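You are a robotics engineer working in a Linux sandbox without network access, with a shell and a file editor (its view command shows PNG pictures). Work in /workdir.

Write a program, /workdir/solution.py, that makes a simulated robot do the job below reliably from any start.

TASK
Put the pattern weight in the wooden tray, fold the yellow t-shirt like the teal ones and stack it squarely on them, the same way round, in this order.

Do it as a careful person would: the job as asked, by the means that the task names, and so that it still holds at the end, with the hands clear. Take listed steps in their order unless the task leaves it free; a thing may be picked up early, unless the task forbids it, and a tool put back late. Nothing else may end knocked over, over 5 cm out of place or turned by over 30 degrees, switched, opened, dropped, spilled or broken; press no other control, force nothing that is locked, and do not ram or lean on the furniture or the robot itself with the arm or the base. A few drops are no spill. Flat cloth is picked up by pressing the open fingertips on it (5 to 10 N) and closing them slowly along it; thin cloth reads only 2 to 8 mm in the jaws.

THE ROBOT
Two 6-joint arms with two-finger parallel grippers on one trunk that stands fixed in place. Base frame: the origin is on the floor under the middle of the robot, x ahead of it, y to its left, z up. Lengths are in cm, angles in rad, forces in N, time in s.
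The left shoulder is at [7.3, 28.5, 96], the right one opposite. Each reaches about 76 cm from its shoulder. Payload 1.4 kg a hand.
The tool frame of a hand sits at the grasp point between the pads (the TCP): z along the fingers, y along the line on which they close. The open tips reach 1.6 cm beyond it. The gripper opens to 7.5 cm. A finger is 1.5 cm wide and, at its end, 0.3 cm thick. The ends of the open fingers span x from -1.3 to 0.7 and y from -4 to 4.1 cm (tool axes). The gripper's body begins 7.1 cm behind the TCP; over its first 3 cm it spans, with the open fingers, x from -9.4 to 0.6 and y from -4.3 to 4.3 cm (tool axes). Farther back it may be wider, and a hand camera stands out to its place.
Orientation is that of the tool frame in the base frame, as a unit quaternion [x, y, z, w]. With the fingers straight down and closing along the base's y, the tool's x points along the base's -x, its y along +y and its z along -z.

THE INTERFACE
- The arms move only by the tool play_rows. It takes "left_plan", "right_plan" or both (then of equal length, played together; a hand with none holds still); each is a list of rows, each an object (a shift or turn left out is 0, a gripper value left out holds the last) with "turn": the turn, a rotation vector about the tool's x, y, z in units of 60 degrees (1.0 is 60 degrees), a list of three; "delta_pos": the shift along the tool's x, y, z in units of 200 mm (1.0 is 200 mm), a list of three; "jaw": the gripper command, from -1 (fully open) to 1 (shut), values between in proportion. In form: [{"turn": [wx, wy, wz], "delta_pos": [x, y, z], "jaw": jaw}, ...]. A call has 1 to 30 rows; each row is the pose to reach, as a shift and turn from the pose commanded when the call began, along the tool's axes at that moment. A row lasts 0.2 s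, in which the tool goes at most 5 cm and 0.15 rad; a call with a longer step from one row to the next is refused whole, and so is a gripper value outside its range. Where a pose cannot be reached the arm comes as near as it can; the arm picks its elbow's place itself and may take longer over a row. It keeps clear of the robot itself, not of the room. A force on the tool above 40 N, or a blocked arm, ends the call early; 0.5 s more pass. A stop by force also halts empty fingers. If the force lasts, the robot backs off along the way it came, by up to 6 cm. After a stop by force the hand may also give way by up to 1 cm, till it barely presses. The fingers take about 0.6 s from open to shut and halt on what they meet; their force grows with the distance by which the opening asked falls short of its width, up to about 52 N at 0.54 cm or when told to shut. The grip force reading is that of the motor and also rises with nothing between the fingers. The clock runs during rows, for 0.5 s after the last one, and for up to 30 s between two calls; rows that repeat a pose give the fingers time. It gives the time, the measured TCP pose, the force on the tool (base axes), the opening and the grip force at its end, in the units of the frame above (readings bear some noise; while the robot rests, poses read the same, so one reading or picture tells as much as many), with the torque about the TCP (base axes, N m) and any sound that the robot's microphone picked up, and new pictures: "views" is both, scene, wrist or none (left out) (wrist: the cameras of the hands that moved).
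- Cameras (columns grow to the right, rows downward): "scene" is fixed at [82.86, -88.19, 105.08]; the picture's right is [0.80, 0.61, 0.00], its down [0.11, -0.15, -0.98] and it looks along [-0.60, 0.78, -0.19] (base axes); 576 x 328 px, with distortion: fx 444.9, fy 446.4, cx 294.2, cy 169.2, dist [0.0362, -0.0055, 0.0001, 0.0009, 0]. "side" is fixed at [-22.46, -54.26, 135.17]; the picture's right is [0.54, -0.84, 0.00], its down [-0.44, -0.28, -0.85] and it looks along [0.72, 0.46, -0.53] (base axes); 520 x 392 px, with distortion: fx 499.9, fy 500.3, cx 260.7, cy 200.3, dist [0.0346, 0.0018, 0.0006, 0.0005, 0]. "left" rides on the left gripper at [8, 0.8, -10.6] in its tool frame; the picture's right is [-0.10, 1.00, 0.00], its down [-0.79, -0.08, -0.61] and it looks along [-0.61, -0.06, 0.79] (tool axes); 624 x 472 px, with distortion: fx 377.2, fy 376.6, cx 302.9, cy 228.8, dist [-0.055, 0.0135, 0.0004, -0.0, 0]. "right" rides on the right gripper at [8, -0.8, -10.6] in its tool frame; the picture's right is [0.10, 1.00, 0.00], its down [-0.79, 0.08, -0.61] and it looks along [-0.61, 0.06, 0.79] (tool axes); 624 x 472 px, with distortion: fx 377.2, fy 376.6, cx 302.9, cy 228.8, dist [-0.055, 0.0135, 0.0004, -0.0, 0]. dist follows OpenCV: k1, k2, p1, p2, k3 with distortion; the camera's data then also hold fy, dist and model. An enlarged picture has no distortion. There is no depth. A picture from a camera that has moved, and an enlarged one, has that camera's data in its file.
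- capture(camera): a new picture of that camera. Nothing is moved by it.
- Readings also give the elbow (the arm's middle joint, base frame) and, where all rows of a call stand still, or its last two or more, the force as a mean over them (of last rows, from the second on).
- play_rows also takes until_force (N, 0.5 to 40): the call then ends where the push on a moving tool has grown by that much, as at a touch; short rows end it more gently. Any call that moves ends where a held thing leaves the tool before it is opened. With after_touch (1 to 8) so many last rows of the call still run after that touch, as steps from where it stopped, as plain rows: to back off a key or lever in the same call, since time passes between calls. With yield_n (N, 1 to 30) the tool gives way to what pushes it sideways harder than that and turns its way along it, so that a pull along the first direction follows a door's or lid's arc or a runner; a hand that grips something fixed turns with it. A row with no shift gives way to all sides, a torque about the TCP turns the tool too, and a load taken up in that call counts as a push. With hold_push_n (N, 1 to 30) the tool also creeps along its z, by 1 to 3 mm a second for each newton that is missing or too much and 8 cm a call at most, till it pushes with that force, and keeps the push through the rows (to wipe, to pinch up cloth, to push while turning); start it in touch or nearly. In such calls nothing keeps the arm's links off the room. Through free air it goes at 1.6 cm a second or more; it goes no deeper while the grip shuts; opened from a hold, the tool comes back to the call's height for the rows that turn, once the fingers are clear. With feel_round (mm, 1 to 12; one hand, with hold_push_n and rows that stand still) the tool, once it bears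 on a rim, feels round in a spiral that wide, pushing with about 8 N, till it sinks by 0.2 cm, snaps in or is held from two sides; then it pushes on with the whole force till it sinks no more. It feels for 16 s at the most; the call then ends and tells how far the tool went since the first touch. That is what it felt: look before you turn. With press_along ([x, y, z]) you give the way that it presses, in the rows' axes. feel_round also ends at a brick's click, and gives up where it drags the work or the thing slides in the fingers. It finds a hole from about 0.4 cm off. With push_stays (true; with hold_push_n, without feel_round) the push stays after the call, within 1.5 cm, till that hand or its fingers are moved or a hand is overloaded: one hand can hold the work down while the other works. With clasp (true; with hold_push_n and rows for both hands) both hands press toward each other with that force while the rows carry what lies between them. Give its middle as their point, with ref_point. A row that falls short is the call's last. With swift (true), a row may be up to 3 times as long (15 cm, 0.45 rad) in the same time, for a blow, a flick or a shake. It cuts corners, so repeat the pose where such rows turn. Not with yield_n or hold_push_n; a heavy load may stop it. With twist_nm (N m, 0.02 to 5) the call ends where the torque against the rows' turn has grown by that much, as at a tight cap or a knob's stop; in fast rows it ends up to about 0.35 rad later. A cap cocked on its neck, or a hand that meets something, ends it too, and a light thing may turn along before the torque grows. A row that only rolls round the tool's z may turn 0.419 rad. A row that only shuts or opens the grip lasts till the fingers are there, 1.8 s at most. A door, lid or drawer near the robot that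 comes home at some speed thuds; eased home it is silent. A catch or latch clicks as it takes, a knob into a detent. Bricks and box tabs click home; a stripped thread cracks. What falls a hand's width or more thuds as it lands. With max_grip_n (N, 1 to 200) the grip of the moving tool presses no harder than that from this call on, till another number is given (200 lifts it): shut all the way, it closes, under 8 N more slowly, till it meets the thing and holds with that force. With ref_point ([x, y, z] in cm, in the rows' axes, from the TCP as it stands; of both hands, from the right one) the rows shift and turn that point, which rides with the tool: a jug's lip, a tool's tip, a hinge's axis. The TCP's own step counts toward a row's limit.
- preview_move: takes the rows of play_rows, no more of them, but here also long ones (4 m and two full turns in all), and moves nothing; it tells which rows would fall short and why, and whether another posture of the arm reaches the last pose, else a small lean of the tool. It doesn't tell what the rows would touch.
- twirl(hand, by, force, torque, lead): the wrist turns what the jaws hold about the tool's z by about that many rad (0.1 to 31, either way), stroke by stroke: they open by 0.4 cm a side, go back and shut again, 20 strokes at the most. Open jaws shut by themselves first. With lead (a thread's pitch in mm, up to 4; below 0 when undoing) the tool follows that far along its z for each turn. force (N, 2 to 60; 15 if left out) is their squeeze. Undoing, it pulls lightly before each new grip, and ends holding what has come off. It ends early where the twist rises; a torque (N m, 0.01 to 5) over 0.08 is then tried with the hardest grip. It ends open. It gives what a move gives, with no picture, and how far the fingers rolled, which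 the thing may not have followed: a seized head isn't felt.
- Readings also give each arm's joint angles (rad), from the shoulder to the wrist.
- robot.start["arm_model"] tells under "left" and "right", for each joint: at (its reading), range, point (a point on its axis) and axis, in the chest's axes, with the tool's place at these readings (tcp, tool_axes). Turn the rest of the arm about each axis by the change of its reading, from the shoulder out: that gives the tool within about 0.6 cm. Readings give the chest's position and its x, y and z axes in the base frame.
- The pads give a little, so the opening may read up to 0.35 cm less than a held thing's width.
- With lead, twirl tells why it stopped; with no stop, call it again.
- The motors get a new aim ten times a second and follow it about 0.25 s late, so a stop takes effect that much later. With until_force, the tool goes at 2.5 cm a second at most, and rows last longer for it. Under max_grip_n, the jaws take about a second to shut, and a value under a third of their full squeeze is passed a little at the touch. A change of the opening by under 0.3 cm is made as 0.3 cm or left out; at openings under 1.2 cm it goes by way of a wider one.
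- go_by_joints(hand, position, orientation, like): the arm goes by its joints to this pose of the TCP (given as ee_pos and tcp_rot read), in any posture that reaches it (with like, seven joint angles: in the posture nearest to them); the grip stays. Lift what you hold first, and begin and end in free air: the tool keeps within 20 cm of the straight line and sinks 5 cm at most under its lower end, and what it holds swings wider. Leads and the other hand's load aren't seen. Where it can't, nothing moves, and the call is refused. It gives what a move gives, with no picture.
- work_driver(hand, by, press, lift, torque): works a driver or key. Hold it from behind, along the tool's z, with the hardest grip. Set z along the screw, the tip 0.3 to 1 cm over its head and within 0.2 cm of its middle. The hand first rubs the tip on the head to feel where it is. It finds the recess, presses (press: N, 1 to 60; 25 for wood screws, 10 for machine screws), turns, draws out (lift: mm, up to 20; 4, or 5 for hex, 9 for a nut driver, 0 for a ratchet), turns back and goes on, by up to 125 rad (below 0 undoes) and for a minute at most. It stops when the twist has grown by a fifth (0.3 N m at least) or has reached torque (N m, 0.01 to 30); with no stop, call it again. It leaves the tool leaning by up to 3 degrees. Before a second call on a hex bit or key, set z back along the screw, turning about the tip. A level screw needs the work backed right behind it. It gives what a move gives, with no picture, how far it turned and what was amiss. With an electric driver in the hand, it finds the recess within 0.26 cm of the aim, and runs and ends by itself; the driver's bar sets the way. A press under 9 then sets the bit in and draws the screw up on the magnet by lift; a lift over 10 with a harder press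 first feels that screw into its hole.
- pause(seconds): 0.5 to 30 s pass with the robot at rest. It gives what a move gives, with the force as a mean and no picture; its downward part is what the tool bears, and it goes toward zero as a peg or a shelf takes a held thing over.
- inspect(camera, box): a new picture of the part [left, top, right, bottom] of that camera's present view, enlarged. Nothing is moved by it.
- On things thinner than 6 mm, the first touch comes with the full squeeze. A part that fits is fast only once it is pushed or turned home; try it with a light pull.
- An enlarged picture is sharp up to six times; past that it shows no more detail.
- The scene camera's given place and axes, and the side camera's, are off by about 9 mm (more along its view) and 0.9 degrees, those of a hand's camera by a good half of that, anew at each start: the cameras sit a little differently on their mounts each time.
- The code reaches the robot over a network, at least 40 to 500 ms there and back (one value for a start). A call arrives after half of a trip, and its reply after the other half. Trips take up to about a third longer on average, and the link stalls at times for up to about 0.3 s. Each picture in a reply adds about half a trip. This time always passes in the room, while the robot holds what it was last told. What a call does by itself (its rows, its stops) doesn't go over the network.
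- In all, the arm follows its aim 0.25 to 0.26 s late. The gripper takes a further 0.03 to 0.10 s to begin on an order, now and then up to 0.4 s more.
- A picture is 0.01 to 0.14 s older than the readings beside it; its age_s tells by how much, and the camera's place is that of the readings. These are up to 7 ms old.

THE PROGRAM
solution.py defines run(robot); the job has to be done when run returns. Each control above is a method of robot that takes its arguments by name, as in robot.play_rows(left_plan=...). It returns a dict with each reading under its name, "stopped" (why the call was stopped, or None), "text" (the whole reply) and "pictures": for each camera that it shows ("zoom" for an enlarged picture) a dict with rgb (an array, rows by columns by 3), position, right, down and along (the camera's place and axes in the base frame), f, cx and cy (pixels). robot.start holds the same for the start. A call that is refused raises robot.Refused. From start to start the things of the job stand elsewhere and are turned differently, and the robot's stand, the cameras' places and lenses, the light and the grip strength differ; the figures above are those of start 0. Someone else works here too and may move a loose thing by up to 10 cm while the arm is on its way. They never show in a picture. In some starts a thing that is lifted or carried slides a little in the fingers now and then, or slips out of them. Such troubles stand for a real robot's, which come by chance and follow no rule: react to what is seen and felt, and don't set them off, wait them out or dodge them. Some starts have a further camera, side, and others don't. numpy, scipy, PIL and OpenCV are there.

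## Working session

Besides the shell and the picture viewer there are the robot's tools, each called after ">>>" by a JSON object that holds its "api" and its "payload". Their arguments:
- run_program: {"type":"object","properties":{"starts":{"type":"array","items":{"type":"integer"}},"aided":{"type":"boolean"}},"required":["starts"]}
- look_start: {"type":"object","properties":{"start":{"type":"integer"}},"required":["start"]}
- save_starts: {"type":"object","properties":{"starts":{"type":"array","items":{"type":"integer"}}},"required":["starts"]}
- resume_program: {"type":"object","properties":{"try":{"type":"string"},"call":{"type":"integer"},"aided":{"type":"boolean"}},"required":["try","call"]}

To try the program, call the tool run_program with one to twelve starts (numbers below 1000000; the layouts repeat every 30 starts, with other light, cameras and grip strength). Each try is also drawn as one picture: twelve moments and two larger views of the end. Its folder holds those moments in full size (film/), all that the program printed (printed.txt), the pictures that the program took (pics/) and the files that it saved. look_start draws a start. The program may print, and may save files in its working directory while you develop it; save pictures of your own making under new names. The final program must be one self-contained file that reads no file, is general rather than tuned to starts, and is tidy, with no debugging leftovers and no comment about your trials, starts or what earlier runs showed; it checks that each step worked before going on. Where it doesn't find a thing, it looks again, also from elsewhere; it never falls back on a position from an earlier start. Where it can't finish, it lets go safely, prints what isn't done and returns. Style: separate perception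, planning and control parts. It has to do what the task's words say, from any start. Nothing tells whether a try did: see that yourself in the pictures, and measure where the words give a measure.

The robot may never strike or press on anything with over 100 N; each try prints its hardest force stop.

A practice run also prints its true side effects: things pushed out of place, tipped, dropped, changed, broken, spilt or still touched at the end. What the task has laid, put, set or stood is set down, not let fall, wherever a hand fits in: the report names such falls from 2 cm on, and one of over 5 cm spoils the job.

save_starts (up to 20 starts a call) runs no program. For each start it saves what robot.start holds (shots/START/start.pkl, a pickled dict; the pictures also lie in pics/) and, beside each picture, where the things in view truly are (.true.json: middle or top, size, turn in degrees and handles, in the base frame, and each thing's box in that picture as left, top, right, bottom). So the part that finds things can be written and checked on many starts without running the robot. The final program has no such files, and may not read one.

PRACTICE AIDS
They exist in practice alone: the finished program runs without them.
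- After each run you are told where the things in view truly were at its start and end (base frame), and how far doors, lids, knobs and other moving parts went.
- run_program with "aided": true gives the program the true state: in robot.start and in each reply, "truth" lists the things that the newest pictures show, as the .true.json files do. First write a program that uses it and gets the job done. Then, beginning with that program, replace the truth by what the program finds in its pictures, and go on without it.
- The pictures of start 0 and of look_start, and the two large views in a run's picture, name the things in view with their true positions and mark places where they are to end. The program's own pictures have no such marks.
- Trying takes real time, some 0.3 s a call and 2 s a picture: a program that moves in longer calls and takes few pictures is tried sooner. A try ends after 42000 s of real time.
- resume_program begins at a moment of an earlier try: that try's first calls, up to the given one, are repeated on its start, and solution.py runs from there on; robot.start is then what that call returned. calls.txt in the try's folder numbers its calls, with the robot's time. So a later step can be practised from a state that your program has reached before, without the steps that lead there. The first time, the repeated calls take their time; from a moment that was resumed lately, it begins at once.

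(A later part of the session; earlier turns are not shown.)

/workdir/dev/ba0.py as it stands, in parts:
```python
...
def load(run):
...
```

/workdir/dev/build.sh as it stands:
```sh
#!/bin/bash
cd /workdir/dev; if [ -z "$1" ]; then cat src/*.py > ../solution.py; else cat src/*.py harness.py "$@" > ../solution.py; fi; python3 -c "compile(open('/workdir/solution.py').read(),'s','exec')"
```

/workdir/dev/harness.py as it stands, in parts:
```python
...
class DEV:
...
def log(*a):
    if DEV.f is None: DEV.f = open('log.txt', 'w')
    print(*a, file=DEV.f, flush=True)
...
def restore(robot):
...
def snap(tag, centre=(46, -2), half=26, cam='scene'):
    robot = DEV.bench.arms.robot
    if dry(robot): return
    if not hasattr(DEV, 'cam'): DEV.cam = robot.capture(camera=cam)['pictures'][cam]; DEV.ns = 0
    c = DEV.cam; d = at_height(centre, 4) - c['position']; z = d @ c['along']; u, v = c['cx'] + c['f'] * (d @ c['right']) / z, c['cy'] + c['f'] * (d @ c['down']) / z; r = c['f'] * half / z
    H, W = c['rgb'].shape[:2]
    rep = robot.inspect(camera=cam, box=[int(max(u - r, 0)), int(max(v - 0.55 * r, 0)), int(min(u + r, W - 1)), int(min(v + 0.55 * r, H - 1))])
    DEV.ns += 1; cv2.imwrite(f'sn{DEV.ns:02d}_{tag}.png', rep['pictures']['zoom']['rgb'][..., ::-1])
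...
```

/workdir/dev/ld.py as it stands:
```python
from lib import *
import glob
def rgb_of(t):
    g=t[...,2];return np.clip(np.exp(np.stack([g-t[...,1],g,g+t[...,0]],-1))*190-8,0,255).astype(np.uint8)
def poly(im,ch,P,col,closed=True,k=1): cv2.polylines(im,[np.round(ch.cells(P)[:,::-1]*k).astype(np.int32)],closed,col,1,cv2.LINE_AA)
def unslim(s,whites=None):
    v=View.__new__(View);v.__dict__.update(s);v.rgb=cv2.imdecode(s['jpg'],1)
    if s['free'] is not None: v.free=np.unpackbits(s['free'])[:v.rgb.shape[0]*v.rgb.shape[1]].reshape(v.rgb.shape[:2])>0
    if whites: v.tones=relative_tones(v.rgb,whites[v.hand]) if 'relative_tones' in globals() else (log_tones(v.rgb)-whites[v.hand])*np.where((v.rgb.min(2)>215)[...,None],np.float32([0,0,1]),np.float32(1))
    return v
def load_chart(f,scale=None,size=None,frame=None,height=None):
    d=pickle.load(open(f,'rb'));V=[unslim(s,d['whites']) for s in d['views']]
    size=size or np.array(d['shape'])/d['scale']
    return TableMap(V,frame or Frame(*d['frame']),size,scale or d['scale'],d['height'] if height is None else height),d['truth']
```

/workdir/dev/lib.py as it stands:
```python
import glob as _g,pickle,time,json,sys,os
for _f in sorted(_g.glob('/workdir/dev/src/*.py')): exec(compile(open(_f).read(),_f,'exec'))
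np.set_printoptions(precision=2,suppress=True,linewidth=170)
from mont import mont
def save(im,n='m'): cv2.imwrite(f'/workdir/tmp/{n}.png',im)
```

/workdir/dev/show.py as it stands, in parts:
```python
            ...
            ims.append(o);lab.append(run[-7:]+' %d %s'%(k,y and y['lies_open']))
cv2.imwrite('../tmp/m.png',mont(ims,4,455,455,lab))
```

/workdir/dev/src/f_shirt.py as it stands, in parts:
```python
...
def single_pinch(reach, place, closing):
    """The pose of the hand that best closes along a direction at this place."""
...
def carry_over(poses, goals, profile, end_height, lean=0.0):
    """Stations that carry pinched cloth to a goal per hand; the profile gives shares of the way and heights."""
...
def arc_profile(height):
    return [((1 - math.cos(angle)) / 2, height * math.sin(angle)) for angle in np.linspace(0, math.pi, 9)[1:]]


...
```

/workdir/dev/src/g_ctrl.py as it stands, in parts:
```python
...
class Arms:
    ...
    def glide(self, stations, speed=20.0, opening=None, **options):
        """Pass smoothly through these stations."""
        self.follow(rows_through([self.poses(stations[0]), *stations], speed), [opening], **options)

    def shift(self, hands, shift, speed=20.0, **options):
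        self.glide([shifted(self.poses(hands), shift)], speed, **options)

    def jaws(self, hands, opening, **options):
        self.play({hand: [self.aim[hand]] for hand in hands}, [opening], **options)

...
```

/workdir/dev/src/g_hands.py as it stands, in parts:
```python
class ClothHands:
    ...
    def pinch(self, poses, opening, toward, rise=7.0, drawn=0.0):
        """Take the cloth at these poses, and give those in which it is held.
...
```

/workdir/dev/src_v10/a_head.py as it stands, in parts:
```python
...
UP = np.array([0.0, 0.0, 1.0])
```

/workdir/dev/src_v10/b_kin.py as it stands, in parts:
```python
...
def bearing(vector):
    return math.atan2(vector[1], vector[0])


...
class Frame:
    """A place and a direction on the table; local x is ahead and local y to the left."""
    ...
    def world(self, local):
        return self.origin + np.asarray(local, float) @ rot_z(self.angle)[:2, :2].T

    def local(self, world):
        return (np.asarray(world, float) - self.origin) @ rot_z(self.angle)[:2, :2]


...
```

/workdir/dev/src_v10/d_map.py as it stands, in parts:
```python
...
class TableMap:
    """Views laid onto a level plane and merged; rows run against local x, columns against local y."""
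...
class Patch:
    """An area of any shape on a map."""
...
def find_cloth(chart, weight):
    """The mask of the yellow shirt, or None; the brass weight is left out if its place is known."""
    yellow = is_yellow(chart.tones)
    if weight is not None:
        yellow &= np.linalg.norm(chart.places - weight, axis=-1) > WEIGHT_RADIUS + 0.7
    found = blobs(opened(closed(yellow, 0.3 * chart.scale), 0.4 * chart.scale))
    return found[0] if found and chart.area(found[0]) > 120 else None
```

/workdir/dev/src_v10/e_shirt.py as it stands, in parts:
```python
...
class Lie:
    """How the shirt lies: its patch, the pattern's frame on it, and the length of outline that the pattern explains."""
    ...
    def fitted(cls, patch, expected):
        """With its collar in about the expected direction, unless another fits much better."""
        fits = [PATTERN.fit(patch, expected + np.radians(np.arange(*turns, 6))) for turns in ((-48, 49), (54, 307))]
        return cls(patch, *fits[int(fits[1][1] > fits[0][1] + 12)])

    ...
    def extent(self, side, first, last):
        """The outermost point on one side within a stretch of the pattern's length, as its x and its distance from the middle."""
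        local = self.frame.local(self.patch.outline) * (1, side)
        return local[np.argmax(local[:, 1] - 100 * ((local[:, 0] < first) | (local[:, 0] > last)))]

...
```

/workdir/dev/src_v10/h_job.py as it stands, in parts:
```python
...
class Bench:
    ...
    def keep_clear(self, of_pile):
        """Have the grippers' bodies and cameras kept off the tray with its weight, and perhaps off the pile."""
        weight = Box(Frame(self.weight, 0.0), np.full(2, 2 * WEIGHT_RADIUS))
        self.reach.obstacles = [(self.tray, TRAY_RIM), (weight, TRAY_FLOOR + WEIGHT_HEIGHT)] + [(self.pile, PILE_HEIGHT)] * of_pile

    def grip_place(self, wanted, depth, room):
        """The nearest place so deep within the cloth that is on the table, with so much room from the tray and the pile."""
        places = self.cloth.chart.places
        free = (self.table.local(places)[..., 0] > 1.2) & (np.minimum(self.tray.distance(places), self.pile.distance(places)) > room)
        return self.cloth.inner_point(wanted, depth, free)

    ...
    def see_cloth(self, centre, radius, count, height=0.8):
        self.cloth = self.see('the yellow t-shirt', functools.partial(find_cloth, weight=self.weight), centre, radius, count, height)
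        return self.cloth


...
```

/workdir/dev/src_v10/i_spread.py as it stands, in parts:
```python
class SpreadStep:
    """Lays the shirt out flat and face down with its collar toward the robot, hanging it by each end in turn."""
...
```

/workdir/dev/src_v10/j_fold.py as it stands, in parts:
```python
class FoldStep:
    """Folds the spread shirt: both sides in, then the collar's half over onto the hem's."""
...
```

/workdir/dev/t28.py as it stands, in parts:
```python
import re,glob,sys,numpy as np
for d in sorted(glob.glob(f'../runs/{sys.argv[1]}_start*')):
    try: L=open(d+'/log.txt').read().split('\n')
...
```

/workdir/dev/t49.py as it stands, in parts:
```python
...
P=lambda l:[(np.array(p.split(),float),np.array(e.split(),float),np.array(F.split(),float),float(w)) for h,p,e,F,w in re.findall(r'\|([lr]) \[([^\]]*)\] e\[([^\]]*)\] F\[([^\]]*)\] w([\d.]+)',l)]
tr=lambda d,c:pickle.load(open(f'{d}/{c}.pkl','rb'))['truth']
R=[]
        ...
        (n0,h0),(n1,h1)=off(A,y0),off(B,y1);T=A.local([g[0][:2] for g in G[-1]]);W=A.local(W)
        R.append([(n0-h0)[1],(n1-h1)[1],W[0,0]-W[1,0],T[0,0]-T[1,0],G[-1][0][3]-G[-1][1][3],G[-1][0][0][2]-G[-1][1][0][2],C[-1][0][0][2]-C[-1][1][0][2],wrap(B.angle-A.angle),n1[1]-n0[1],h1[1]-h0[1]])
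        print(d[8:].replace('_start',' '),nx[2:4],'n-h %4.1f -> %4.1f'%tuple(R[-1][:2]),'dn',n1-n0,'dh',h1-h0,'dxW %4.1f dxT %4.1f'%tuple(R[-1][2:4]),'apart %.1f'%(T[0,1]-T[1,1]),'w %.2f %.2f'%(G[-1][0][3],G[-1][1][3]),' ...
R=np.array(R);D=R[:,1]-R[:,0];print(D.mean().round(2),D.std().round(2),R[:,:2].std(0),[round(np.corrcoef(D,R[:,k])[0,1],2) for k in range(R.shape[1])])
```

```bash
cd /workdir/dev; cat >> t49.py <<'E'
np.set_printoptions(precision=2)
def reg(y,*X):
    A=np.c_[np.ones(len(y)),np.array(X).T];c,*_=np.linalg.lstsq(A,y,rcond=None);r=y-A@c;s=r.std()*np.sqrt(len(y)/(len(y)-A.shape[1]));print(c,'+-',s*np.sqrt(np.diag(np.linalg.inv(A.T@A))),'res %.2f'%s)
print('final ~ 1, init, dxW, dxT-dxW, turn');reg(R[:,1],R[:,0],R[:,2],R[:,3]-R[:,2],R[:,7]);reg(R[:,1],R[:,0],R[:,3],R[:,7]);reg(R[:,1],R[:,0],R[:,3],R[:,7],R[:,4],R[:,5],R[:,6]);reg(R[:,2],R[:,0])
E
python3 t49.py 043 044 045 046 | tail -5; sed -n 150,301p src/d_map.py
```

```text
final ~ 1, init, dxW, dxT-dxW, turn
[ 1.83  0.9  -0.82 -0.42 -1.9 ] +- [ 0.33  0.18  0.51  0.81  0.9 ] res 1.81
[ 1.84  0.91 -0.72 -1.73] +- [ 0.32  0.18  0.46  0.82] res 1.79
[ 2.41  0.95 -0.8  -2.59  2.43 -1.73 -0.37] +- [ 0.58  0.19  0.49  1.09  2.78  1.26  1.14] res 1.80
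[-0.25 -0.15] +- [ 0.1   0.05] res 0.61
class Box:
    """A rectangle on the table: its middle and direction, and its length and width."""
    frame: Frame
    size: np.ndarray

    def corners(self):
        return self.frame.world(np.array([[1, 1], [1, -1], [-1, -1], [-1, 1]]) * self.size / 2)

    def distance(self, places):
        beyond = np.abs(self.frame.local(places)) - self.size / 2
        return np.linalg.norm(np.maximum(beyond, 0), axis=-1) + np.minimum(beyond.max(-1), 0)


class Patch:
    """An area of any shape on a map."""

    def __init__(self, chart, mask):
        self.chart, self.mask = chart, mask
        self.depth, self.outline = chart.depth(mask), chart.outline(mask)
        self.middle, self.area = chart.places[mask].mean(0), chart.area(mask)

    def distance(self, places):
        return -self.chart.sample(self.depth, places)

    def rim(self, spacing):
        """Evenly spaced points of the smoothed outline, and its outward normals there."""
        line = ndimage.gaussian_filter1d(self.outline, 0.25 * self.chart.scale, axis=0, mode='wrap')
        run = np.concatenate([[0], np.cumsum(np.linalg.norm(np.diff(line, axis=0), axis=1))])
        points = np.column_stack([np.interp(np.arange(0, run[-1], spacing), run, line[:, i]) for i in (0, 1)])
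        normals = (np.roll(points, -1, 0) - np.roll(points, 1, 0))[:, ::-1] * (1, -1)
        normals /= np.linalg.norm(normals, axis=1, keepdims=True) + 1e-9
        return points, normals * np.sign((normals * (points - self.middle)).sum())

    def exit(self, start, direction, reach=16.0):
        """The last place within the patch on a line from the start; the start itself if there is none."""
        places = start + np.arange(0, reach, 0.1)[:, None] * direction
        inside = np.flatnonzero(self.distance(places) < 0)
        return places[inside[-1]] if len(inside) else np.array(start)

    def inner_point(self, wanted, depth, allowed=True):
        """The allowed place nearest to the wanted one that lies at least so deep within the patch."""
        depths = np.where(allowed, self.depth, -1)
        places = self.chart.places[depths >= min(depth, depths.max())]
        return places[np.linalg.norm(places - wanted, axis=1).argmin()]


def fit_box(outline):
    """The rectangle whose sides best follow an outline; its length is the longer side."""
    middle, size, angle = cv2.minAreaRect(outline.astype(np.float32))

    def box_of(v):
        return Box(Frame(v[:2], v[2]), v[3:])

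    fits = [optimize.least_squares(lambda v: box_of(v).distance(outline), [*middle, math.radians(angle) + turn, *size],
                                   loss='cauchy', f_scale=0.3) for turn in (0.0, 0.4, -0.4)]
    box = box_of(min(fits, key=lambda fit: fit.cost).x)
    if box.size[1] > box.size[0]:
        box = Box(Frame(box.frame.origin, box.frame.angle + math.pi / 2), box.size[::-1])
    return box


def find_table(chart, anchor):
    """The table's top as a frame on its front edge that points away from the robot."""
    bare = opened(is_bare(chart.tones), 2 * chart.scale)
    top = max(blobs(bare)[:3], key=lambda blob: chart.sample(chart.depth(blob), anchor[None])[0])
    floor = grown(opened(is_wood(chart.tones) & ~top, 1.5 * chart.scale), 2 * chart.scale)
    edge = chart.outline(top)
    edge = edge[(chart.sample(floor, edge) > 0.5) & (np.linalg.norm(edge, axis=1) < 75)]
    angles = np.radians(np.arange(-70, 70, 0.5))
    votes = [np.histogram(edge @ heading(angle), bins=np.arange(6, 60, 0.5))[0] for angle in angles]
    i, j = np.unravel_index(ndimage.gaussian_filter(np.array(votes, float), 1).argmax(), np.shape(votes))
    return Frame(heading(angles[i]) * (6.25 + 0.5 * j), angles[i])


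TRAY_SIZE, TRAY_FLOOR, TRAY_RIM = np.array([19.0, 12.0]), 0.5, 2.2


def find_tray(chart, table):
    """The dark reddish rectangle of the tray's size with bare table around it, or None."""
    wood = is_wood(chart.tones) & (chart.tones[..., 2] < -0.4) & (table.local(chart.places)[..., 0] > 1)
    found = []
    for blob in blobs(opened(wood, 0.8 * chart.scale)):
        around = grown(blob, 3 * chart.scale) & ~grown(blob, chart.scale)
        if 100 < chart.area(blob) < 320 and is_bare(chart.tones)[around].mean() > 0.4:
            hull = cv2.convexHull(np.argwhere(blob)[:, ::-1].astype(np.int32))
            box = fit_box(chart.outline(cv2.fillConvexPoly(np.zeros(chart.shape, np.uint8), hull, 1)))
            red, yellow, _ = np.median(chart.tones[blob], axis=0)
            if 8 < box.size[1] < 15 and 11 < box.size[0] < 22:
                found.append((0.01 * np.abs(box.size - TRAY_SIZE).sum() + yellow - 2 * red, box))
    return min(found, key=lambda option: option[0])[1] if found else None


WEIGHT_RADIUS, WEIGHT_HEIGHT = 2.4, 3.6


def find_weight(chart, expected=None):
    """The middle of the round brass thing of the weight's size, or None; in doubt, the one near the expected place."""
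    red, yellow = chart.tones[..., 0], chart.tones[..., 1]
    brass = closed(is_yellow(chart.tones), 0.4 * chart.scale).astype(np.float32)
    reach = int(4 * chart.scale)
    radius = np.linalg.norm(np.indices((2 * reach + 1,) * 2) - reach, axis=0) / chart.scale

    def ring(image, inner, outer):
        band = ((radius >= inner) & (radius < outer)).astype(np.float32)
        return cv2.filter2D(image, -1, band / band.sum())

    rim = ring(brass, WEIGHT_RADIUS - 0.6, WEIGHT_RADIUS)
    score = rim + 0.5 * ring(brass, 0, WEIGHT_RADIUS - 0.6) - ring(brass, WEIGHT_RADIUS + 0.1, WEIGHT_RADIUS + 0.9)
    score[(ring(red + 0.5 * yellow, 0, 2.0) < 0.4) | (rim < 0.6)] = 0
    if expected is not None:
        score += 0.3 * (score > 0.95) * (np.linalg.norm(chart.places - expected, axis=-1) < 5)
    while score.max() > 0.95:
        place = chart.world(np.array(np.unravel_index(score.argmax(), score.shape)))
        if gloss(chart.views, place) > 0.29:
            return place
        score[np.linalg.norm(chart.places - place, axis=-1) < 2 * WEIGHT_RADIUS] = 0
    return None


def gloss(views, place):
    """How steeply the brightness changes around this place: much on turned brass, little on matt things."""
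    chart = TableMap(views, Frame(place, 0.0), (5, 5), 8, 1.0)
    inner = np.linalg.norm(chart.places - place, axis=-1) < 1.7
    slopes = [chart.scale * np.hypot(*np.gradient(layer[..., 2]))[inner].mean()
              for layer, weight in zip(chart.layers, chart.weights) if weight[inner].min() > 0]
    return np.median(slopes) if slopes else 0.0


PILE_SIZE, PILE_HEIGHT = np.array([19.2, 17.3]), 4.0


def square_up(outline, angle):
    """The rectangle round an outline whose length lies about in this direction."""
    box = fit_box(outline)
    frame = Frame(box.frame.origin, angle + wrap(box.frame.angle - angle, math.pi / 2))
    low, high = np.percentile(frame.local(outline), [2, 98], axis=0)
    return Box(Frame(frame.world((low + high) / 2), frame.angle), high - low)


def find_teal(chart, loaded=False):
    """The mask of the teal shirts, with the yellow one if it lies on them, or None."""
    found = blobs(opened(is_teal(chart.tones) | (is_yellow(chart.tones) & loaded), 0.6 * chart.scale))
    return found[0] if found and chart.area(found[0]) > 200 else None


def find_cloth(chart, weight):
    """The mask of the yellow shirt, or None; the brass weight is left out if its place is known."""
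    yellow = is_yellow(chart.tones)
    if weight is not None:
        yellow &= np.linalg.norm(chart.places - weight, axis=-1) > WEIGHT_RADIUS + 0.7
    found = blobs(opened(closed(yellow, 0.3 * chart.scale), 0.4 * chart.scale))
    return found[0] if found and chart.area(found[0]) > 120 else None
```

```bash
cd /workdir/dev; python3 - <<'E'
import pickle,glob
for f in ['../runs/046_start191/ch18_flaw.pkl','../runs/046_start168/ch24_flaw.pkl']:
    T=pickle.load(open(f,'rb'))['truth']
    print(T['yellow t-shirt']);print(T['folded teal t-shirt'])
E
python3 t40.py 042 043 044 045 | awk '{print $1,$2,$4}' > /tmp/a; python3 t40.py 042 043 044 045 | grep -o "cr [0-9.]*" | paste /tmp/a - | sort -k5 -n | awk '{printf "%s/%s  ", $3,$5}'
```

```text
{'name': 'yellow t-shirt', 'centre': [48.0, -44.0, 79.2], 'corners': [[39.3, -52.0, 79.3], [56.7, -54.5, 77.9], [58.4, -35.1, 77.8], [41.2, -34.6, 80.1]], 'top_z': 81.4, 'own_corners': [[58.7, -40.0, 78.8], [57.1, -52.2, 79.2], [47.3, -44.5, 79.6], [47.8, -39.5, 78.8]], 'lies_open': 0.3, 'neck': [57.1, -44.4, 78.8]}
{'name': 'folded teal t-shirt', 'centre': [48.4, -43.9, 77.0], 'size': [18.0, 19.9, 2.0], 'yaw': -91.0, 'tilt': 0, 'foot_top_z': [76.0, 78.1]}
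{'name': 'yellow t-shirt', 'centre': [58.3, -61.8, 79.4], 'corners': [[47.6, -65.9, 78.4], [60.6, -74.8, 78.5], [69.5, -58.7, 78.2], [56.2, -50.2, 80.1]], 'top_z': 82.3, 'own_corners': [[68.9, -61.9, 79.1], [61.1, -74.2, 79.3], [52.8, -65.6, 79.0], [57.7, -56.5, 79.0]], 'lies_open': 0.29, 'neck': [66.8, -66.4, 78.7]}
{'name': 'folded teal t-shirt', 'centre': [59.1, -62.5, 77.0], 'size': [18.0, 19.9, 2.0], 'yaw': -121.0, 'tilt': 0, 'foot_top_z': [76.0, 78.1]}
3.7/0.01  3.7/0.01  4.3/0.02  3.8/0.05  4.3/0.05  4.0/0.06  4.0/0.06  4.3/0.06  4.1/0.07  3.7/0.08  3.8/0.09  3.7/0.09  4.0/0.10  3.7/0.10  4.1/0.12  4.1/0.13  3.7/0.13  4.3/0.14  4.3/0.17  4.8/0.19  4.9/0.20  3.6/0.20  4.7/0.21  4.8/0.21  4.8/0.21  4.7/0.26  4.0/0.27  4.3/0.28  3.9/0.30  3.6/0.32  3.6/0.33  3.8/0.37  3.7/0.39  3.7/0.42  3.8/0.51  
```

```bash
cd /workdir/dev; cat > t50.py <<'E'
# collar notch in the strip vs truth
from ld import *
import re
R=[];S=[]
for run in sys.argv[1:]:
  for d in sorted(glob.glob(f'../runs/{run}_start*')):
    L=open(d+'/log.txt').read().split('\n');ch=None
    for i,l in enumerate(L):
        if l.startswith('CHART'): ch=l.split()[1]
        if l.startswith('LIE'): ang=math.radians(float(l.split(']')[1].split()[0]))
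        if not l.startswith('PROFILE'): continue
        G=E=None;nx=None;W=None
        for m in L[i+1:]:
            h=re.findall(r'\|([lr]) \[([^\]]*)\] e\[([^\]]*)\] F\[[^\]]*\] w([\d.]+)',m)
            if m.startswith('PINCH'): W=np.array([[float(x) for x in s.split(',')] for s in re.findall(r"\(array\(\[([^\]]*)\]",m)])
            if 'pinch/follow' in m: G=np.array([x[1].split() for x in h],float)
            if 'roll_collar/glide' in m: E=np.array([x[1].split() for x in h],float)
            if m.startswith('CHART'): nx=m.split()[1];break
        if E is None or nx is None: continue
        c0,T0=load_chart(f'{d}/{ch}.pkl');c1,T1=load_chart(f'{d}/{nx}.pkl');y0,y1=T0['yellow t-shirt'],T1['yellow t-shirt']
        p0=Patch(c0,find_cloth(c0,None));p1=Patch(c1,find_cloth(c1,None));F=Frame(W.mean(0),ang)
        S.append(dict(name=d[8:]+nx[:4],o0=F.local(p0.outline),o1=F.local(p1.outline),W=F.local(W),G=F.local(G[:,:2]),E=F.local(E[:,:2]),n0=F.local(y0['neck'][:2]),n1=F.local(y1['neck'][:2]),c0=F.local(np.array(y0['own_corners'])[:,:2]),c1=F.local(np.array(y1['own_corners'])[:,:2]),k0=F.local(np.array(y0['corners'])[:,:2]),m0=F.local(y0['centre'][:2]),pm=F.local(p0.middle)))
pickle.dump(S,open('/tmp/S.pkl','wb'))
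E
python3 t50.py 044 045 046; cat > t51.py <<'E'
import pickle,numpy as np,cv2
np.set_printoptions(precision=1,suppress=True,linewidth=200,sign=' ')
S=pickle.load(open('/tmp/S.pkl','rb'));R=[]
ys=np.arange(-6,6.01,0.25);T=np.interp(np.abs(ys),[0,2,3.9,7],[-1.5,-1.2,0,-1.8])
for s in S:
    o=s['o0'];end=lambda Y:np.array([o[(np.abs(o[:,1]-y)<0.2),0].max(initial=-8) for y in Y])
    sh=np.arange(-2.5,2.6,0.1);e=[np.abs((r:=end(ys+k)-T)-np.median(r)).mean() for k in sh];k=sh[np.argmin(e)]
    mid=lambda a,b:np.median([(o[np.abs(o[:,0]-x)<1,1].max()+o[np.abs(o[:,0]-x)<1,1].min())/2 for x in range(a,b,2)])
    bias=(s['m0']-s['pm'])[1];hem=mid(-31,-19);move=(s['E']-s['G']).mean(0)[1]
    R.append((k,s['n0'][1]-bias,s['n1'][1]-bias-hem,move-hem,mid(-12,-4),s['W'][0,0]-s['W'][1,0],s['E'].mean(0)[1]-hem,s['G'].mean(0)[1]))
    print(s['name'],np.array(R[-1]),'fit %.2f bias %.1f'%(min(e),bias))
R=np.array(R);np.set_printoptions(precision=2);print(R.mean(0),R.std(0));print(np.corrcoef(R.T)[:3])
def reg(y,*X):
    A=np.c_[np.ones(len(y)),np.array(X).T];c,*_=np.linalg.lstsq(A,y,rcond=None);r=y-A@c;s=r.std()*np.sqrt(len(y)/(len(y)-A.shape[1]));print(c,'+-',s*np.sqrt(np.diag(np.linalg.inv(A.T@A))),'res %.2f'%s)
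reg(R[:,2],R[:,0],R[:,6],R[:,7]);reg(R[:,2],R[:,0],R[:,6],R[:,7],R[:,4],R[:,5]);reg(R[:,2]-R[:,3],R[:,0]);reg(R[:,2]-R[:,3],R[:,1])
E
python3 t51.py | tail -40
```

```text
045_start161ch23 [ 0.5 -0.1  1.2  0.5  0.1  0.3  0.3 -0.2] fit 0.23 bias 0.5
045_start167ch18 [-0.5 -0.1 -0.5 -0.9  0.6  1.1  0.2  1.2] fit 0.21 bias 0.9
045_start168ch12 [-0.2 -0.8  0.2 -0.1 -0.2  0.8  0.7  0.8] fit 0.26 bias 0.4
045_start173ch08 [-0.1 -0.1  0.3  1.1 -0.1 -0.2  0.5 -0.6] fit 0.17 bias -0.3
045_start182ch13 [ 0.3  0.8  1.4  0.8 -0.2 -0.3  1.   0.2] fit 0.14 bias -0.2
045_start183ch11 [ 0.9  0.4  1.1 -0.2  0.2 -0.3 -0.   0.2] fit 0.17 bias 0.9
045_start183ch22 [ 0.1  0.4  0.9 -0.3  0.1  0.1  0.1  0.4] fit 0.21 bias 1.0
045_start184ch25 [-0.3 -0.2 -0.   1.4  0.1 -0.4  0.3 -1.1] fit 0.23 bias -1.0
045_start184ch41 [-0.6 -0.4 -0.   1.4  0.1  0.7  0.3 -1.1] fit 0.18 bias -1.0
045_start185ch11 [ 1.1  0.3  0.3  0.   0.3 -0.6  0.1  0.1] fit 0.26 bias 0.0
045_start185ch29 [ 0.6  1.1  1.5 -0.3  0.4 -0.8 -0.1  0.2] fit 0.27 bias -0.2
045_start188ch11 [-0.6 -1.9 -1.4  0.3 -0.2 -0.1  0.7  0.4] fit 0.24 bias 1.5
045_start188ch26 [ 0.3  0.1  2.3 -0.5  0.  -0.4  0.2  0.7] fit 0.14 bias 0.9
046_start160ch17 [ 0.6  0.5  2.1 -0.1  0.5 -0.6  0.3  0.4] fit 0.12 bias 0.7
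046_start168ch21 [ 0.   0.4  0.4  0.3 -0.2 -0.   1.   0.7] fit 0.20 bias 0.8
046_start179ch12 [ 0.2 -0.3  0.7  0.3  0.2  0.6  0.5  0.2] fit 0.18 bias -0.2
046_start184ch15 [ 0.8  0.7 -0.3  0.   0.6 -1.1 -1.  -1.1] fit 0.27 bias -0.5
046_start184ch30 [-1.3 -0.8 -3.1  0.9 -0.5  1.4 -0.4 -1.2] fit 0.30 bias -0.8
046_start187ch07 [ 0.4 -0.3  0.4  0.4  0.  -0.6  0.4  0. ] fit 0.20 bias 0.2
046_start187ch23 [ 1.4  0.5  2.6  0.5 -0.3 -1.2  0.6  0.1] fit 0.33 bias 0.9
046_start187ch43 [ 0.1 -0.2 -0.4 -0.2  0.4  0.2  0.   0.2] fit 0.20 bias 0.5
046_start188ch14 [-0.1 -1.  -1.  -0.1  0.8  0.   0.2  0.3] fit 0.21 bias 1.4
046_start188ch29 [-0.7 -1.3 -0.8 -0.1  0.5  0.6  0.2  0.4] fit 0.08 bias 1.3
046_start189ch07 [-0.6 -0.6 -0.4  0.6 -0.1  0.3  1.   0.4] fit 0.18 bias 0.5
046_start189ch27 [-0.8 -0.9 -1.7  0.8 -0.4  0.4  1.4  0.6] fit 0.18 bias -0.2
046_start191ch15 [-0.3  0.1  0.4  0.2  0.2  0.3  0.4  0.2] fit 0.22 bias 0.3
046_start192ch12 [ 0.7 -0.2  0.7  0.7 -0.7  0.2  1.2  0.5] fit 0.23 bias 0.6
046_start192ch37 [-1.1 -1.3 -1.3 -0.4  0.4  0.8 -0.1  0.2] fit 0.17 bias -0.3
046_start195ch13 [ 0.5  1.   1.5  0.3 -0.1 -0.1  0.4  0.1] fit 0.20 bias -0.6
046_start195ch32 [-0.1 -0.3 -0.4  0.1 -0.1  0.1  0.5  0.4] fit 0.20 bias 0.4
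046_start197ch16 [-0.2  0.2  2.3  1.1 -0.7  0.2  2.2  1.1] fit 0.16 bias 0.7
046_start199ch11 [-0.2  0.1  0.8  0.6 -0.5 -0.   0.5 -0.1] fit 0.27 bias 0.1
[ 0.08 -0.04  0.33  0.24  0.04 -0.    0.37  0.13] [ 0.62  0.67  1.13  0.61  0.36  0.64  0.51  0.59]
[[ 1.    0.73  0.71 -0.08 -0.06 -0.74  0.02  0.1 ]
 [ 0.73  1.    0.69  0.05 -0.11 -0.59  0.02 -0.04]
 [ 0.71  0.69  1.    0.09 -0.26 -0.49  0.35  0.21]]
[-0.05  1.29  0.73  0.02] +- [ 0.12  0.16  0.21  0.19] res 0.72
[-0.11  1.4   0.86 -0.02  0.21  0.12] +- [ 0.17  0.25  0.33  0.2   0.44  0.24] res 0.73
[-0.03  1.39] +- [ 0.13  0.21] res 0.91
[ 0.13  1.12] +- [ 0.14  0.21] res 1.00
```

```bash
cd /workdir/dev; sed -i 's/n1\[1\]-n0\[1\],h1\[1\]-h0\[1\]\])/n1[1]-n0[1],h1[1]-h0[1],A.angle,B.angle,B.origin[1]-A.origin[1],B.origin[0],n0[1],n1[1]])/' t49.py; cat >> t49.py <<'E'
print('site');reg(D,R[:,10]);reg(D,R[:,10],R[:,11],R[:,12],R[:,13]);reg(R[:,8],R[:,10]);reg(R[:,9],R[:,10]);reg(R[:,8],R[:,7]);reg(R[:,9],R[:,7]);reg(R[:,8],R[:,7],R[:,3]);reg(R[:,9],R[:,7],R[:,3])
E
python3 t49.py 043 044 045 046 | tail -9
```

```text
site
[ 1.82  2.89] +- [ 0.3   0.98] res 1.82
[-8.2   5.69 -3.71 -0.22  0.14] +- [ 4.87  2.    4.42  0.11  0.11] res 1.74
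[ 0.77  2.84] +- [ 0.19  0.62] res 1.16
[-1.04 -0.05] +- [ 0.21  0.7 ] res 1.30
[ 1.   -2.15] +- [ 0.19  0.46] res 1.14
[-1.05  0.03] +- [ 0.21  0.52] res 1.30
[ 0.89 -1.95 -0.44] +- [ 0.19  0.46  0.26] res 1.11
[-1.   -0.05  0.19] +- [ 0.23  0.54  0.3 ] res 1.31
```

```bash
cd /workdir/dev; cat > t52.py <<'E'
import pickle,numpy as np
np.set_printoptions(precision=1,suppress=True,linewidth=200,sign=' ')
for s in pickle.load(open('/tmp/S.pkl','rb')):
    b=s['m0']-s['pm'];b[0]=0;print(s['name'].replace('_start',' '),*(s['c0'][2:]-b+(35,0)),'->',*(s['c1'][2:]-b+(35,0)))
E
python3 t52.py | tail -34; cat > sl.py <<'E'
# sleeves in strips: python3 sl.py RUN w cols [first]
from ld import *
T=[];w,cols=int(sys.argv[2]),int(sys.argv[3])
for d in sorted(glob.glob(f'../runs/{sys.argv[1]}_start*'),key=lambda d:int(d.split('start')[1])):
    for l in open(d+'/log.txt'):
        if l.startswith('MARK'): first=None
        if l.startswith('CHART'): c=l.split()[1];first=locals().get('first') or c
        if l.startswith('LIE'): F=Frame(np.array(l.split('[')[1].split(']')[0].split(),float),math.radians(float(l.split(']')[1].split()[0])))
        if not l.startswith('PROFILE'): continue
        c=first if len(sys.argv)>4 else c
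        ch,_=load_chart(f'{d}/{c}.pkl')
        hi=TableMap(ch.views,Frame(F.world((27,0)),F.angle),(27,27),w/27,1.5);k=int(np.argmax([(x[w//6:-w//6,w//6:-w//6]>0).mean()+x.mean()/10/max(y.mean() for y in hi.weights) for x in hi.weights]))
        im=np.ascontiguousarray(rgb_of(hi.layers[k])[::-1,::-1]);g=im.mean(2);im=np.clip(im+1.2*(g-cv2.GaussianBlur(g,(0,0),8))[...,None],0,255).astype(np.uint8)
        cv2.putText(im,d.split('start')[1]+':'+c[2:4],(2,12),0,0.45,(0,0,255),1,cv2.LINE_AA);T.append(cv2.resize(im,(w,w)))
T+=[T[0]*0]*(-len(T)%cols);cv2.imwrite('../tmp/m.png',np.vstack([np.hstack(T[i:i+cols]) for i in range(0,len(T),cols)]))
E
python3 sl.py 046 200 7 1
```

```text
045 160ch17 [ 25.1   6.7] [30.1 -0. ] -> [ 13.1   6.2] [11.3 -0.7]
045 161ch09 [ 26.5   1.5] [ 26.9   3.8] -> [ 8.5  1.8] [ 9.8  4.9]
045 161ch23 [ 25.7   1.3] [26.6 -3.9] -> [ 7.6  1.3] [ 9.9 -3.3]
045 167ch18 [30.6 -1. ] [26.9 -3.2] -> [ 6.8  0.3] [ 8.6 -3.8]
045 168ch12 [ 23.    2.8] [23.6 -3.8] -> [ 11.9   2.5] [10.5 -1.6]
045 173ch08 [ 27.4   2.7] [26.2 -0.1] -> [ 8.7  0.9] [ 8.5 -0.3]
045 182ch13 [ 21.8   4.3] [30.1 -0.4] -> [ 15.7   2.8] [ 10.6   0.6]
045 183ch11 [ 22.4   6.3] [ 29.1   0.5] -> [ 12.1   6. ] [ 6.9  3.9]
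045 183ch22 [ 25.6   4.5] [30.5 -0.3] -> [ 10.9   5. ] [ 6.3  1.4]
045 184ch25 [ 30.8   1.4] [ 24.    0.8] -> [10.4 -1.2] [ 13.    0.6]
045 184ch41 [ 27.6   1.3] [25.8 -2.3] -> [ 7.9  0.8] [12.  -3.8]
045 185ch11 [ 26.6   3.2] [27.1 -0.8] -> [ 1.2  3.7] [ 3.3 -2.9]
045 185ch29 [27.  -3.4] [26.4 -2. ] -> [ 7.5 -3.8] [ 4.4 -0.4]
045 188ch11 [ 28.    5.5] [29.2 -0.5] -> [ 11.    4.4] [13.2 -1.1]
045 188ch26 [ 26.1   1.7] [30.6 -0.8] -> [ 12.3   3. ] [ 9.1  1.2]
046 160ch17 [ 25.2   5.8] [26.9 -0.4] -> [ 12.2   7.1] [ 9.2  1.6]
046 168ch21 [ 24.1   4.7] [28.1 -5.7] -> [ 11.6   5.9] [12.2 -4.6]
046 179ch12 [ 25.5   4.4] [30.7 -1.1] -> [ 10.3   4. ] [ 6.6  0.7]
046 184ch15 [ 29.9   0.8] [28.3 -0.9] -> [ 8.5 -1.9] [ 8.7 -3.3]
046 184ch30 [28.3 -3.3] [ 25.3   0. ] -> [ 5.1 -5.6] [12.1 -2. ]
046 187ch07 [28.9 -4.3] [ 28.    1.9] -> [ 5.1 -3.3] [ 6.1  2.6]
046 187ch23 [ 25.    6.1] [ 31.1   0.5] -> [ 10.3   8.3] [ 6.4  3.4]
046 187ch43 [ 27.6   6.4] [23.  -4.9] -> [ 10.8   3.7] [13.2 -1.8]
046 188ch14 [ 22.6   7.6] [ 27.6   1.9] -> [ 14.9   7.5] [ 13.9   2. ]
046 188ch29 [ 23.6   6.5] [ 28.   3.] -> [ 12.1   6. ] [ 12.9   3.4]
046 189ch07 [31.7 -0. ] [32.1 -3.2] -> [ 6.9 -2.4] [10.1 -7.8]
046 189ch27 [30.8 -5.5] [26.8 -3.1] -> [ 4.7 -5.3] [10.9 -0.8]
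046 191ch15 [23.9 -0. ] [26.6 -5. ] -> [ 8.6  1.3] [ 8.7 -4.5]
046 192ch12 [ 24.2   3. ] [28.5 -4.4] -> [ 10.5   2.2] [ 8.1 -6.1]
046 192ch37 [ 26.2   1.6] [27.6 -4.5] -> [ 6.7 -0.8] [13.6 -3.4]
046 195ch13 [ 24.5   3.8] [26.3 -5.6] -> [ 11.2   3.5] [ 8.3 -4.6]
046 195ch32 [ 23.2   6.7] [ 27.6   2.1] -> [ 14.5   4.9] [ 11.2   1.9]
046 197ch16 [ 26.    3.3] [29. -3.] -> [ 6.7  3.4] [ 7.4 -4. ]
046 199ch11 [27.8 -1.7] [25.3 -8.8] -> [ 7.3 -1.8] [15.6 -7.6]
```

View /workdir/tmp/m.png

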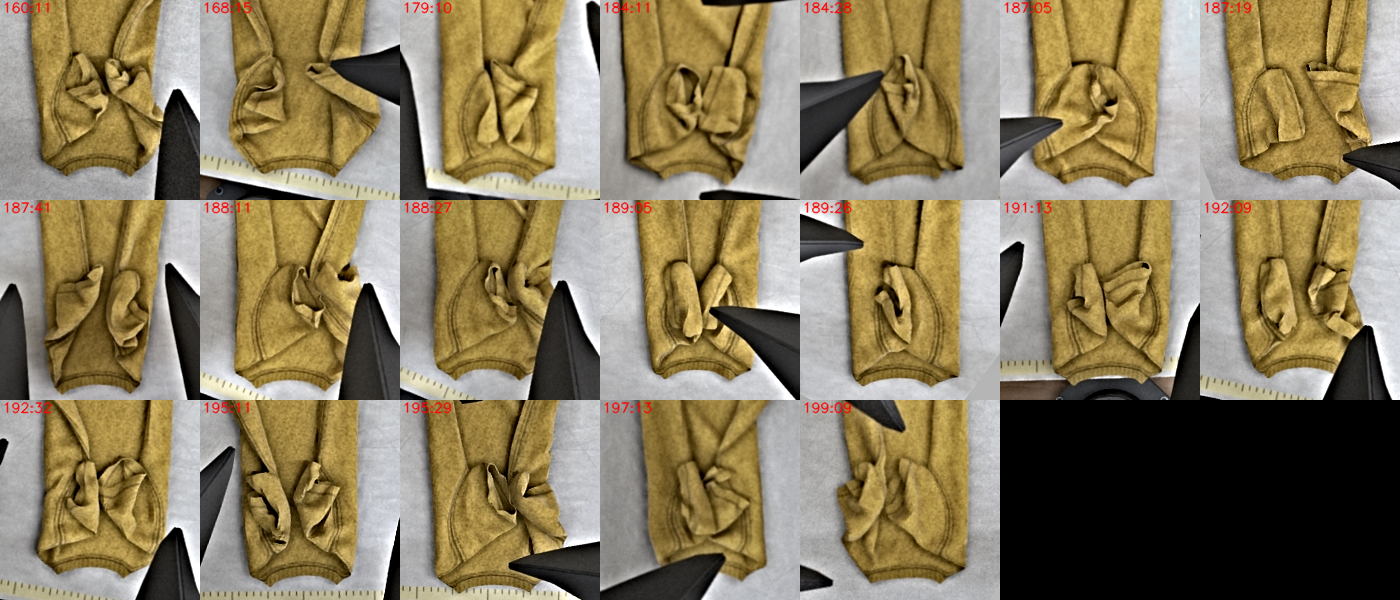

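```bash
cd /workdir/dev; cat lab.sh mkstate.py; cat lab1.py | head -40; grep -H "MARK\|SITE" ../runs/046_start*/log.txt | cut -c1-75; for d in ../runs/046_start*; do echo $d $(ls $d/pics | grep -c side); done
```

```text
#!/bin/bash
# lab.sh RUN [cols w]
cd /workdir/dev; date; python3 mt.py $1 . ${2:-4} ${3:-380}; grep -hE "^(LOOK|PROFILE|PACKET|BLOCKED|MARK|PLAN|PILE|STACK|Trace)" ../runs/$1*/log.txt | sed 's/array//g; s/np.float64//g' | cut -c1-200; grep -h "pinch/follow" ../runs/$1*/log.txt | grep -oE "\|[lr] | w0\.[0-9]*" | tr -d '\n' | sed 's/|[lr] |/|/g'; echo
# python3 mkstate.py RUN START -> dev/st/RUN_START.py with the calibration of that try
from ld import *
import base64,zlib,re
run,k=sys.argv[1:3];d=f'../runs/{run}_start{k}'
V=[unslim(s) for s in pickle.load(open(d+'/survey.pkl','rb'))]
for v in V: v.rgb=v.rgb.copy()
e=Eyes(V);log=open(d+'/log.txt').read()
fr=eval(re.search(r'friction (\[\[.*?\]\])',log).group(1))
chart=TableMap([e.prepare(v) for v in V],Frame(np.array([50.0,-8.0]),0.0),(96,156),3,1.0)
w=find_weight(chart);cl=Patch(chart,find_cloth(chart,[(w,3)]));table=find_table(chart,cl.middle);tray=find_tray(chart,table);pile=fit_box(chart.outline(find_teal(chart)))
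S=dict(models={h:m.__dict__ for h,m in e.models.items()},eyes={k:v for k,v in e.__dict__.items() if k!='models'},friction=np.radians(fr),table=(table.origin,table.angle),
 tray=(tray.frame.origin,tray.frame.angle,tray.size),pile=(pile.frame.origin,pile.frame.angle,pile.size))
os.makedirs('st',exist_ok=True);open(f'st/{run}_{k}.py','w').write('STATE = %r\n'%base64.b64encode(zlib.compress(pickle.dumps(S))));print(table,tray,pile)
def fold(C, pts, goals, w=3.0, closing=math.pi / 2, lean=0.0, height=1.0, tag='f', arc=0.45, speed=14, slack=1.6):
    F, arms = C.frame, C.arms
    poses = pinch_poses(C.reach, {h: F.world(p) for h, p in pts.items()}, F.angle + closing, slack); log('FOLD', pts, goals, show(poses))
    C.H.pinch(poses, w); st = []
    for share in np.linspace(0, 1, 9)[1:]:
        st.append({})
        for h, pose in poses.items():
            way = F.world(goals[h]) - pose.tip[:2]; rise = max(arc * length(way), 2.5) * math.sin(share * math.pi) + height * share
            st[-1][h] = Pose(at_height(pose.tip[:2] + way * (1 - math.cos(share * math.pi)) / 2, rise), pose.yaw, pose.tilt, pose.lean - share * lean * (unit(way) @ heading(pose.yaw + math.pi / 2)))
    (arms.glide(st[:4], speed), snap(tag + '_mid'), arms.glide(st[4:], speed, settle=1), snap(tag + '_end')) if tag else arms.glide(st, speed, settle=1)
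    C.H.release(list(poses), 2.0); tag and snap(tag + '_rel')
def begin(robot, angle=math.pi):
    b = restore(robot); C = Cloth(b, {}); C.look('start', angle=angle, count=3); return b, C
def profile(C, c):
    L = C.frame.local(c.outline); out = []
    for x in (2, 6, 12, 18, 22, 26, 30, 33, 35):
        m = np.abs(L[:, 0] - x) < 0.4; out.append('%d:%.1f/%.1f' % (x, L[m, 1].min(), L[m, 1].max()) if m.any() else '')
    log('PROFILE', L[:, 0].min().round(1), L[:, 0].max().round(1), *out); return L
def fetch(C, obstacles):
    b = C.bench; t = DEV.truth['folded teal t-shirt']; b.arms.rest()
    C.home = C.see_pile(Frame(b.pile.frame.origin, 0.0), count=3)
    return C.slide_pile(C.home, laying_miss, 0.0, 1.0, obstacles)
def hem_over(C, w=3.0, end=35.0):
    F, c = C.frame, C.bench.cloth; y = heading(F.angle + math.pi / 2)
    pts = {h: F.local(c.exit(F.world((2.2, 0)), s * y, 12)) - (0.8, s * (w / 2 - 0.2)) for h, s in (('right', 1), ('left', -1))}
    fold(C, pts, {h: (end, p[1]) for h, p in pts.items()}, w, height=2.5, tag='half', arc=0.42, speed=18)
def carry_far(C, pile, pts, w, closing, drop, end, tag='lay', over=1.0, pz=1.0, slack=1.6):
    """hang the packet by its collar end and lay it moving away from the robot"""
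    F, arms = C.frame, C.arms
    poses = pinch_poses(C.reach, {h: F.world(p) for h, p in pts.items()}, F.angle + closing, slack); log('TAKE', pts, show(poses))
    C.H.pinch(poses, w, 8.0); snap(tag + '_pinch'); B = Frame(F.world((np.mean([p[0] for p in pts.values()]), 0)), F.angle + math.pi)
    def at(G, u, z): return {h: Pose(at_height(G.world((u, -pts[h][1])), z), p.yaw + wrap(G.angle - B.angle), p.tilt, p.lean) for h, p in poses.items()}
    top = PILE_HEIGHT + drop + 3; mid = (pile.origin + B.origin) / 2
    arms.glide([at(B, 0.5, 3), at(B, 6, 0.75 * drop), at(B, 10, top)], 18, settle=1); snap(tag + '_up', mid)
    u0 = end - drop - over
    arms.glide([at(pile, u0, top)], 16, settle=3); snap(tag + '_over', pile.origin)
    arms.glide([at(pile, u0, PILE_HEIGHT + drop), at(pile, (u0 + end) / 2 - 1, PILE_HEIGHT + drop / 2 + 1)], 12); snap(tag + '_mid', pile.origin)
    arms.glide([at(pile, end - 2, PILE_HEIGHT + 3), at(pile, end, PILE_HEIGHT + pz)], 12, settle=1); snap(tag + '_down', pile.origin)
    C.H.release(HANDS, w); snap(tag + '_rel', pile.origin)
    dump_chart(C.bench.chart(pile.origin, 14, 4, 6.0, 8), 'laid'); log('LAID', shirt_truth(), DEV.truth['yellow t-shirt'], teal())
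../runs/046_start160/log.txt:SITE [24.  0.] 0 table [22.1 -2.7] -7 [(array(
../runs/046_start160/log.txt:MARK flat 199
../runs/046_start168/log.txt:SITE [ 29.  -16.5] 10 table [27.2  0.2] 0 [(ar
../runs/046_start168/log.txt:MARK flat 264
../runs/046_start179/log.txt:SITE [ 30. -12.] 10 table [27.7  0.2] 0 [(arra
../runs/046_start179/log.txt:MARK flat 227
../runs/046_start184/log.txt:SITE [29. 27.] -30 table [15.9 15.6] 44 [(arra
../runs/046_start184/log.txt:MARK flat 248
../runs/046_start184/log.txt:SITE [29. 27.] -30 table [15.9 15.6] 44 [(arra
../runs/046_start184/log.txt:MARK flat 552
../runs/046_start187/log.txt:SITE [23.  0.] 0 table [14.2 -0.1] 0 [(array([
../runs/046_start187/log.txt:MARK flat 86
../runs/046_start187/log.txt:SITE [23.  0.] 0 table [14.2 -0.1] 0 [(array([
../runs/046_start187/log.txt:MARK flat 283
../runs/046_start187/log.txt:SITE [23.  0.] 0 table [14.2 -0.1] 0 [(array([
../runs/046_start187/log.txt:MARK flat 642
../runs/046_start188/log.txt:SITE [ 27.  -19.5] 20 table [22.2  0.6] 2 [(ar
../runs/046_start188/log.txt:MARK flat 217
../runs/046_start188/log.txt:SITE [ 27.  -19.5] 20 table [22.2  0.6] 2 [(ar
../runs/046_start188/log.txt:MARK flat 499
../runs/046_start189/log.txt:SITE [ 27. -12.] 10 table [7.7 0.9] 6 [(array(
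../runs/046_start189/log.txt:MARK flat 105
../runs/046_start189/log.txt:SITE [ 27. -12.] 10 table [7.7 0.9] 6 [(array(
../runs/046_start189/log.txt:MARK flat 466
../runs/046_start191/log.txt:SITE [26.  -4.5] 0 table [26.7  0.2] 0 [(array
../runs/046_start191/log.txt:MARK flat 218
../runs/046_start192/log.txt:SITE [ 27. -12.] 10 table [22.8  0. ] 0 [(arra
../runs/046_start192/log.txt:MARK flat 165
../runs/046_start192/log.txt:SITE [ 27. -12.] 10 table [22.8  0. ] 0 [(arra
../runs/046_start192/log.txt:MARK flat 545
../runs/046_start195/log.txt:SITE [26.  -4.5] 0 table [23.2 -0.2] 0 [(array
../runs/046_start195/log.txt:MARK flat 214
../runs/046_start195/log.txt:SITE [26.  -4.5] 0 table [23.2 -0.2] 0 [(array
../runs/046_start195/log.txt:MARK flat 517
../runs/046_start195/log.txt:SITE [26.  -4.5] 0 table [23.2 -0.2] 0 [(array
../runs/046_start197/log.txt:SITE [ 31. -33.] 40 table [ 15.7 -15.7] -45 [(
../runs/046_start197/log.txt:MARK flat 217
../runs/046_start199/log.txt:SITE [25. -3.] 0 table [18.2  0.2] 0 [(array([
../runs/046_start199/log.txt:MARK flat 166
../runs/046_start160 2
../runs/046_start168 2
../runs/046_start179 2
../runs/046_start184 2
../runs/046_start187 2
../runs/046_start188 2
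../runs/046_start189 2
../runs/046_start191 2
../runs/046_start192 2
../runs/046_start195 2
../runs/046_start197 2
../runs/046_start199 2
```

```bash
cd /workdir/dev; sed -i 's/find_cloth(chart,\[(w,3)\])/find_cloth(chart,w)/' mkstate.py; python3 mkstate.py 046 199; cat > y9.py <<'E'
def snap2(tag, c, half=13):
    robot = DEV.bench.arms.robot
    for cam in ('scene', 'side'):
        cams = DEV.__dict__.get('cams') or {}
        if cam not in cams: cams[cam] = robot.capture(camera=cam)['pictures'][cam]; DEV.cams = cams
        DEV.cam = cams[cam]; DEV.ns = getattr(DEV, 'ns', 0); snap(tag + cam[:2], c, half, cam)
def turn(self, lie, side, stretch, least_arc):
    place = self.bench.grip_place(lie.frame.world(lie.extent(side, *stretch) * (1, side)), 0.7, 2.6)
    along, across = lie.frame.local(place) * (1, side); c = lie.frame.world((27, side * 5))
    poses = single_pinch(self.reach, place, bearing(lie.across))
    goals = dict.fromkeys(poses, lie.frame.world((along + 0.5, side * min(2 * self.FOLD_LINE - across, 3.0))))
    poses = self.hands.pinch(poses, 2.6, goals, drawn=1.0)
    st = carry_over(poses, goals, arc_profile(max(0.76 * (across - self.FOLD_LINE), least_arc)), 0.8, 0.6)
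    self.arms.glide(st[:4], 14); snap2('mid', c)
    self.arms.glide(st[4:6], 14); snap2('late', c)
    self.arms.glide(st[6:], 14, settle=1); snap2('end', c)
    self.arms.jaws(list(poses), 1.6); snap2('open', c)
    self.arms.shift(list(poses), 3 * UP, 30); snap2('up3', c)
    self.arms.shift(list(poses), 7 * UP, 30); snap2('up10', c)
def body(robot):
    b = restore(robot); b.keep_clear(True); S = SpreadStep(b); lie = Lie.fitted(b.see_cloth(S.middle, 26, 5), S.site.angle + math.pi); F = FoldStep(b)
    for side in (1, -1): turn(F, lie, side, (22, 31), 7.5)
    b.see_cloth(lie.frame.world((20, 0)), 21, 3, 1.0)
E
./build.sh st/046_199.py y7.py y9.py; cat mt.py
```

```text
Frame(origin=array([18.25,  0.16]), angle=np.float64(0.008726646259971648)) Box(frame=Frame(origin=array([39.16, 22.99]), angle=np.float64(3.158067298725978)), size=array([18.9 , 11.87])) Box(frame=Frame(origin=array([ 49.67, -49.02]), angle=np.float64(0.07861733912528193)), size=array([18.13, 17.78]))
# python3 mt.py RUN regex cols width [starts]: charts with true landmarks (hem red/blue, upper magenta/cyan, neck green)
from ld import *
import re
run,pat,cols,w=sys.argv[1],sys.argv[2],int(sys.argv[3]),int(sys.argv[4]);ks=sys.argv[5:];ims=[];lab=[]
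for d in ([f'../runs/{run}_start{k}' for k in ks] or sorted(glob.glob(f'../runs/{run}_start*'),key=lambda s:int(s.split('start')[1]))):
    for f in sorted(glob.glob(d+'/ch*.pkl')):
        n=os.path.basename(f)[:-4]
        if not re.search(pat,n): continue
        D=pickle.load(open(f,'rb'));im=cv2.imread(f[:-4]+'.png');ch=TableMap.__new__(TableMap);ch.frame,ch.shape,ch.scale=Frame(*D['frame']),D['shape'],D['scale']
        k=w/im.shape[0]*1.16;im=cv2.resize(im,None,fx=k,fy=k,interpolation=cv2.INTER_CUBIC);t=D['truth'].get('yellow t-shirt',{});s=''
        if 'own_corners' in t:
            for p,c in zip(t['own_corners']+[t['neck']],((0,0,255),(255,0,0),(255,0,255),(255,255,0),(0,200,0))): cv2.circle(im,np.round(ch.cells(p[:2])[::-1]*k).astype(int).tolist(),5,c,2,cv2.LINE_AA)
            s=' %.2f'%t['lies_open']
        for P in sum([json.load(open(g)) for g in glob.glob(d+'/mk'+n[2:4]+'_*')],[]): cv2.drawMarker(im,np.round(ch.cells(P)[::-1]*k).astype(int).tolist(),(0,0,0),cv2.MARKER_TILTED_CROSS,9,2)
        c=(im.shape[0]-w)//2;ims.append(im[c:c+w,c:c+w]);lab.append(d.split('start')[1]+' '+n[2:]+s)
cv2.imwrite('/workdir/tmp/m.png',mont(ims,cols,w,w,lab));print(len(ims))
```

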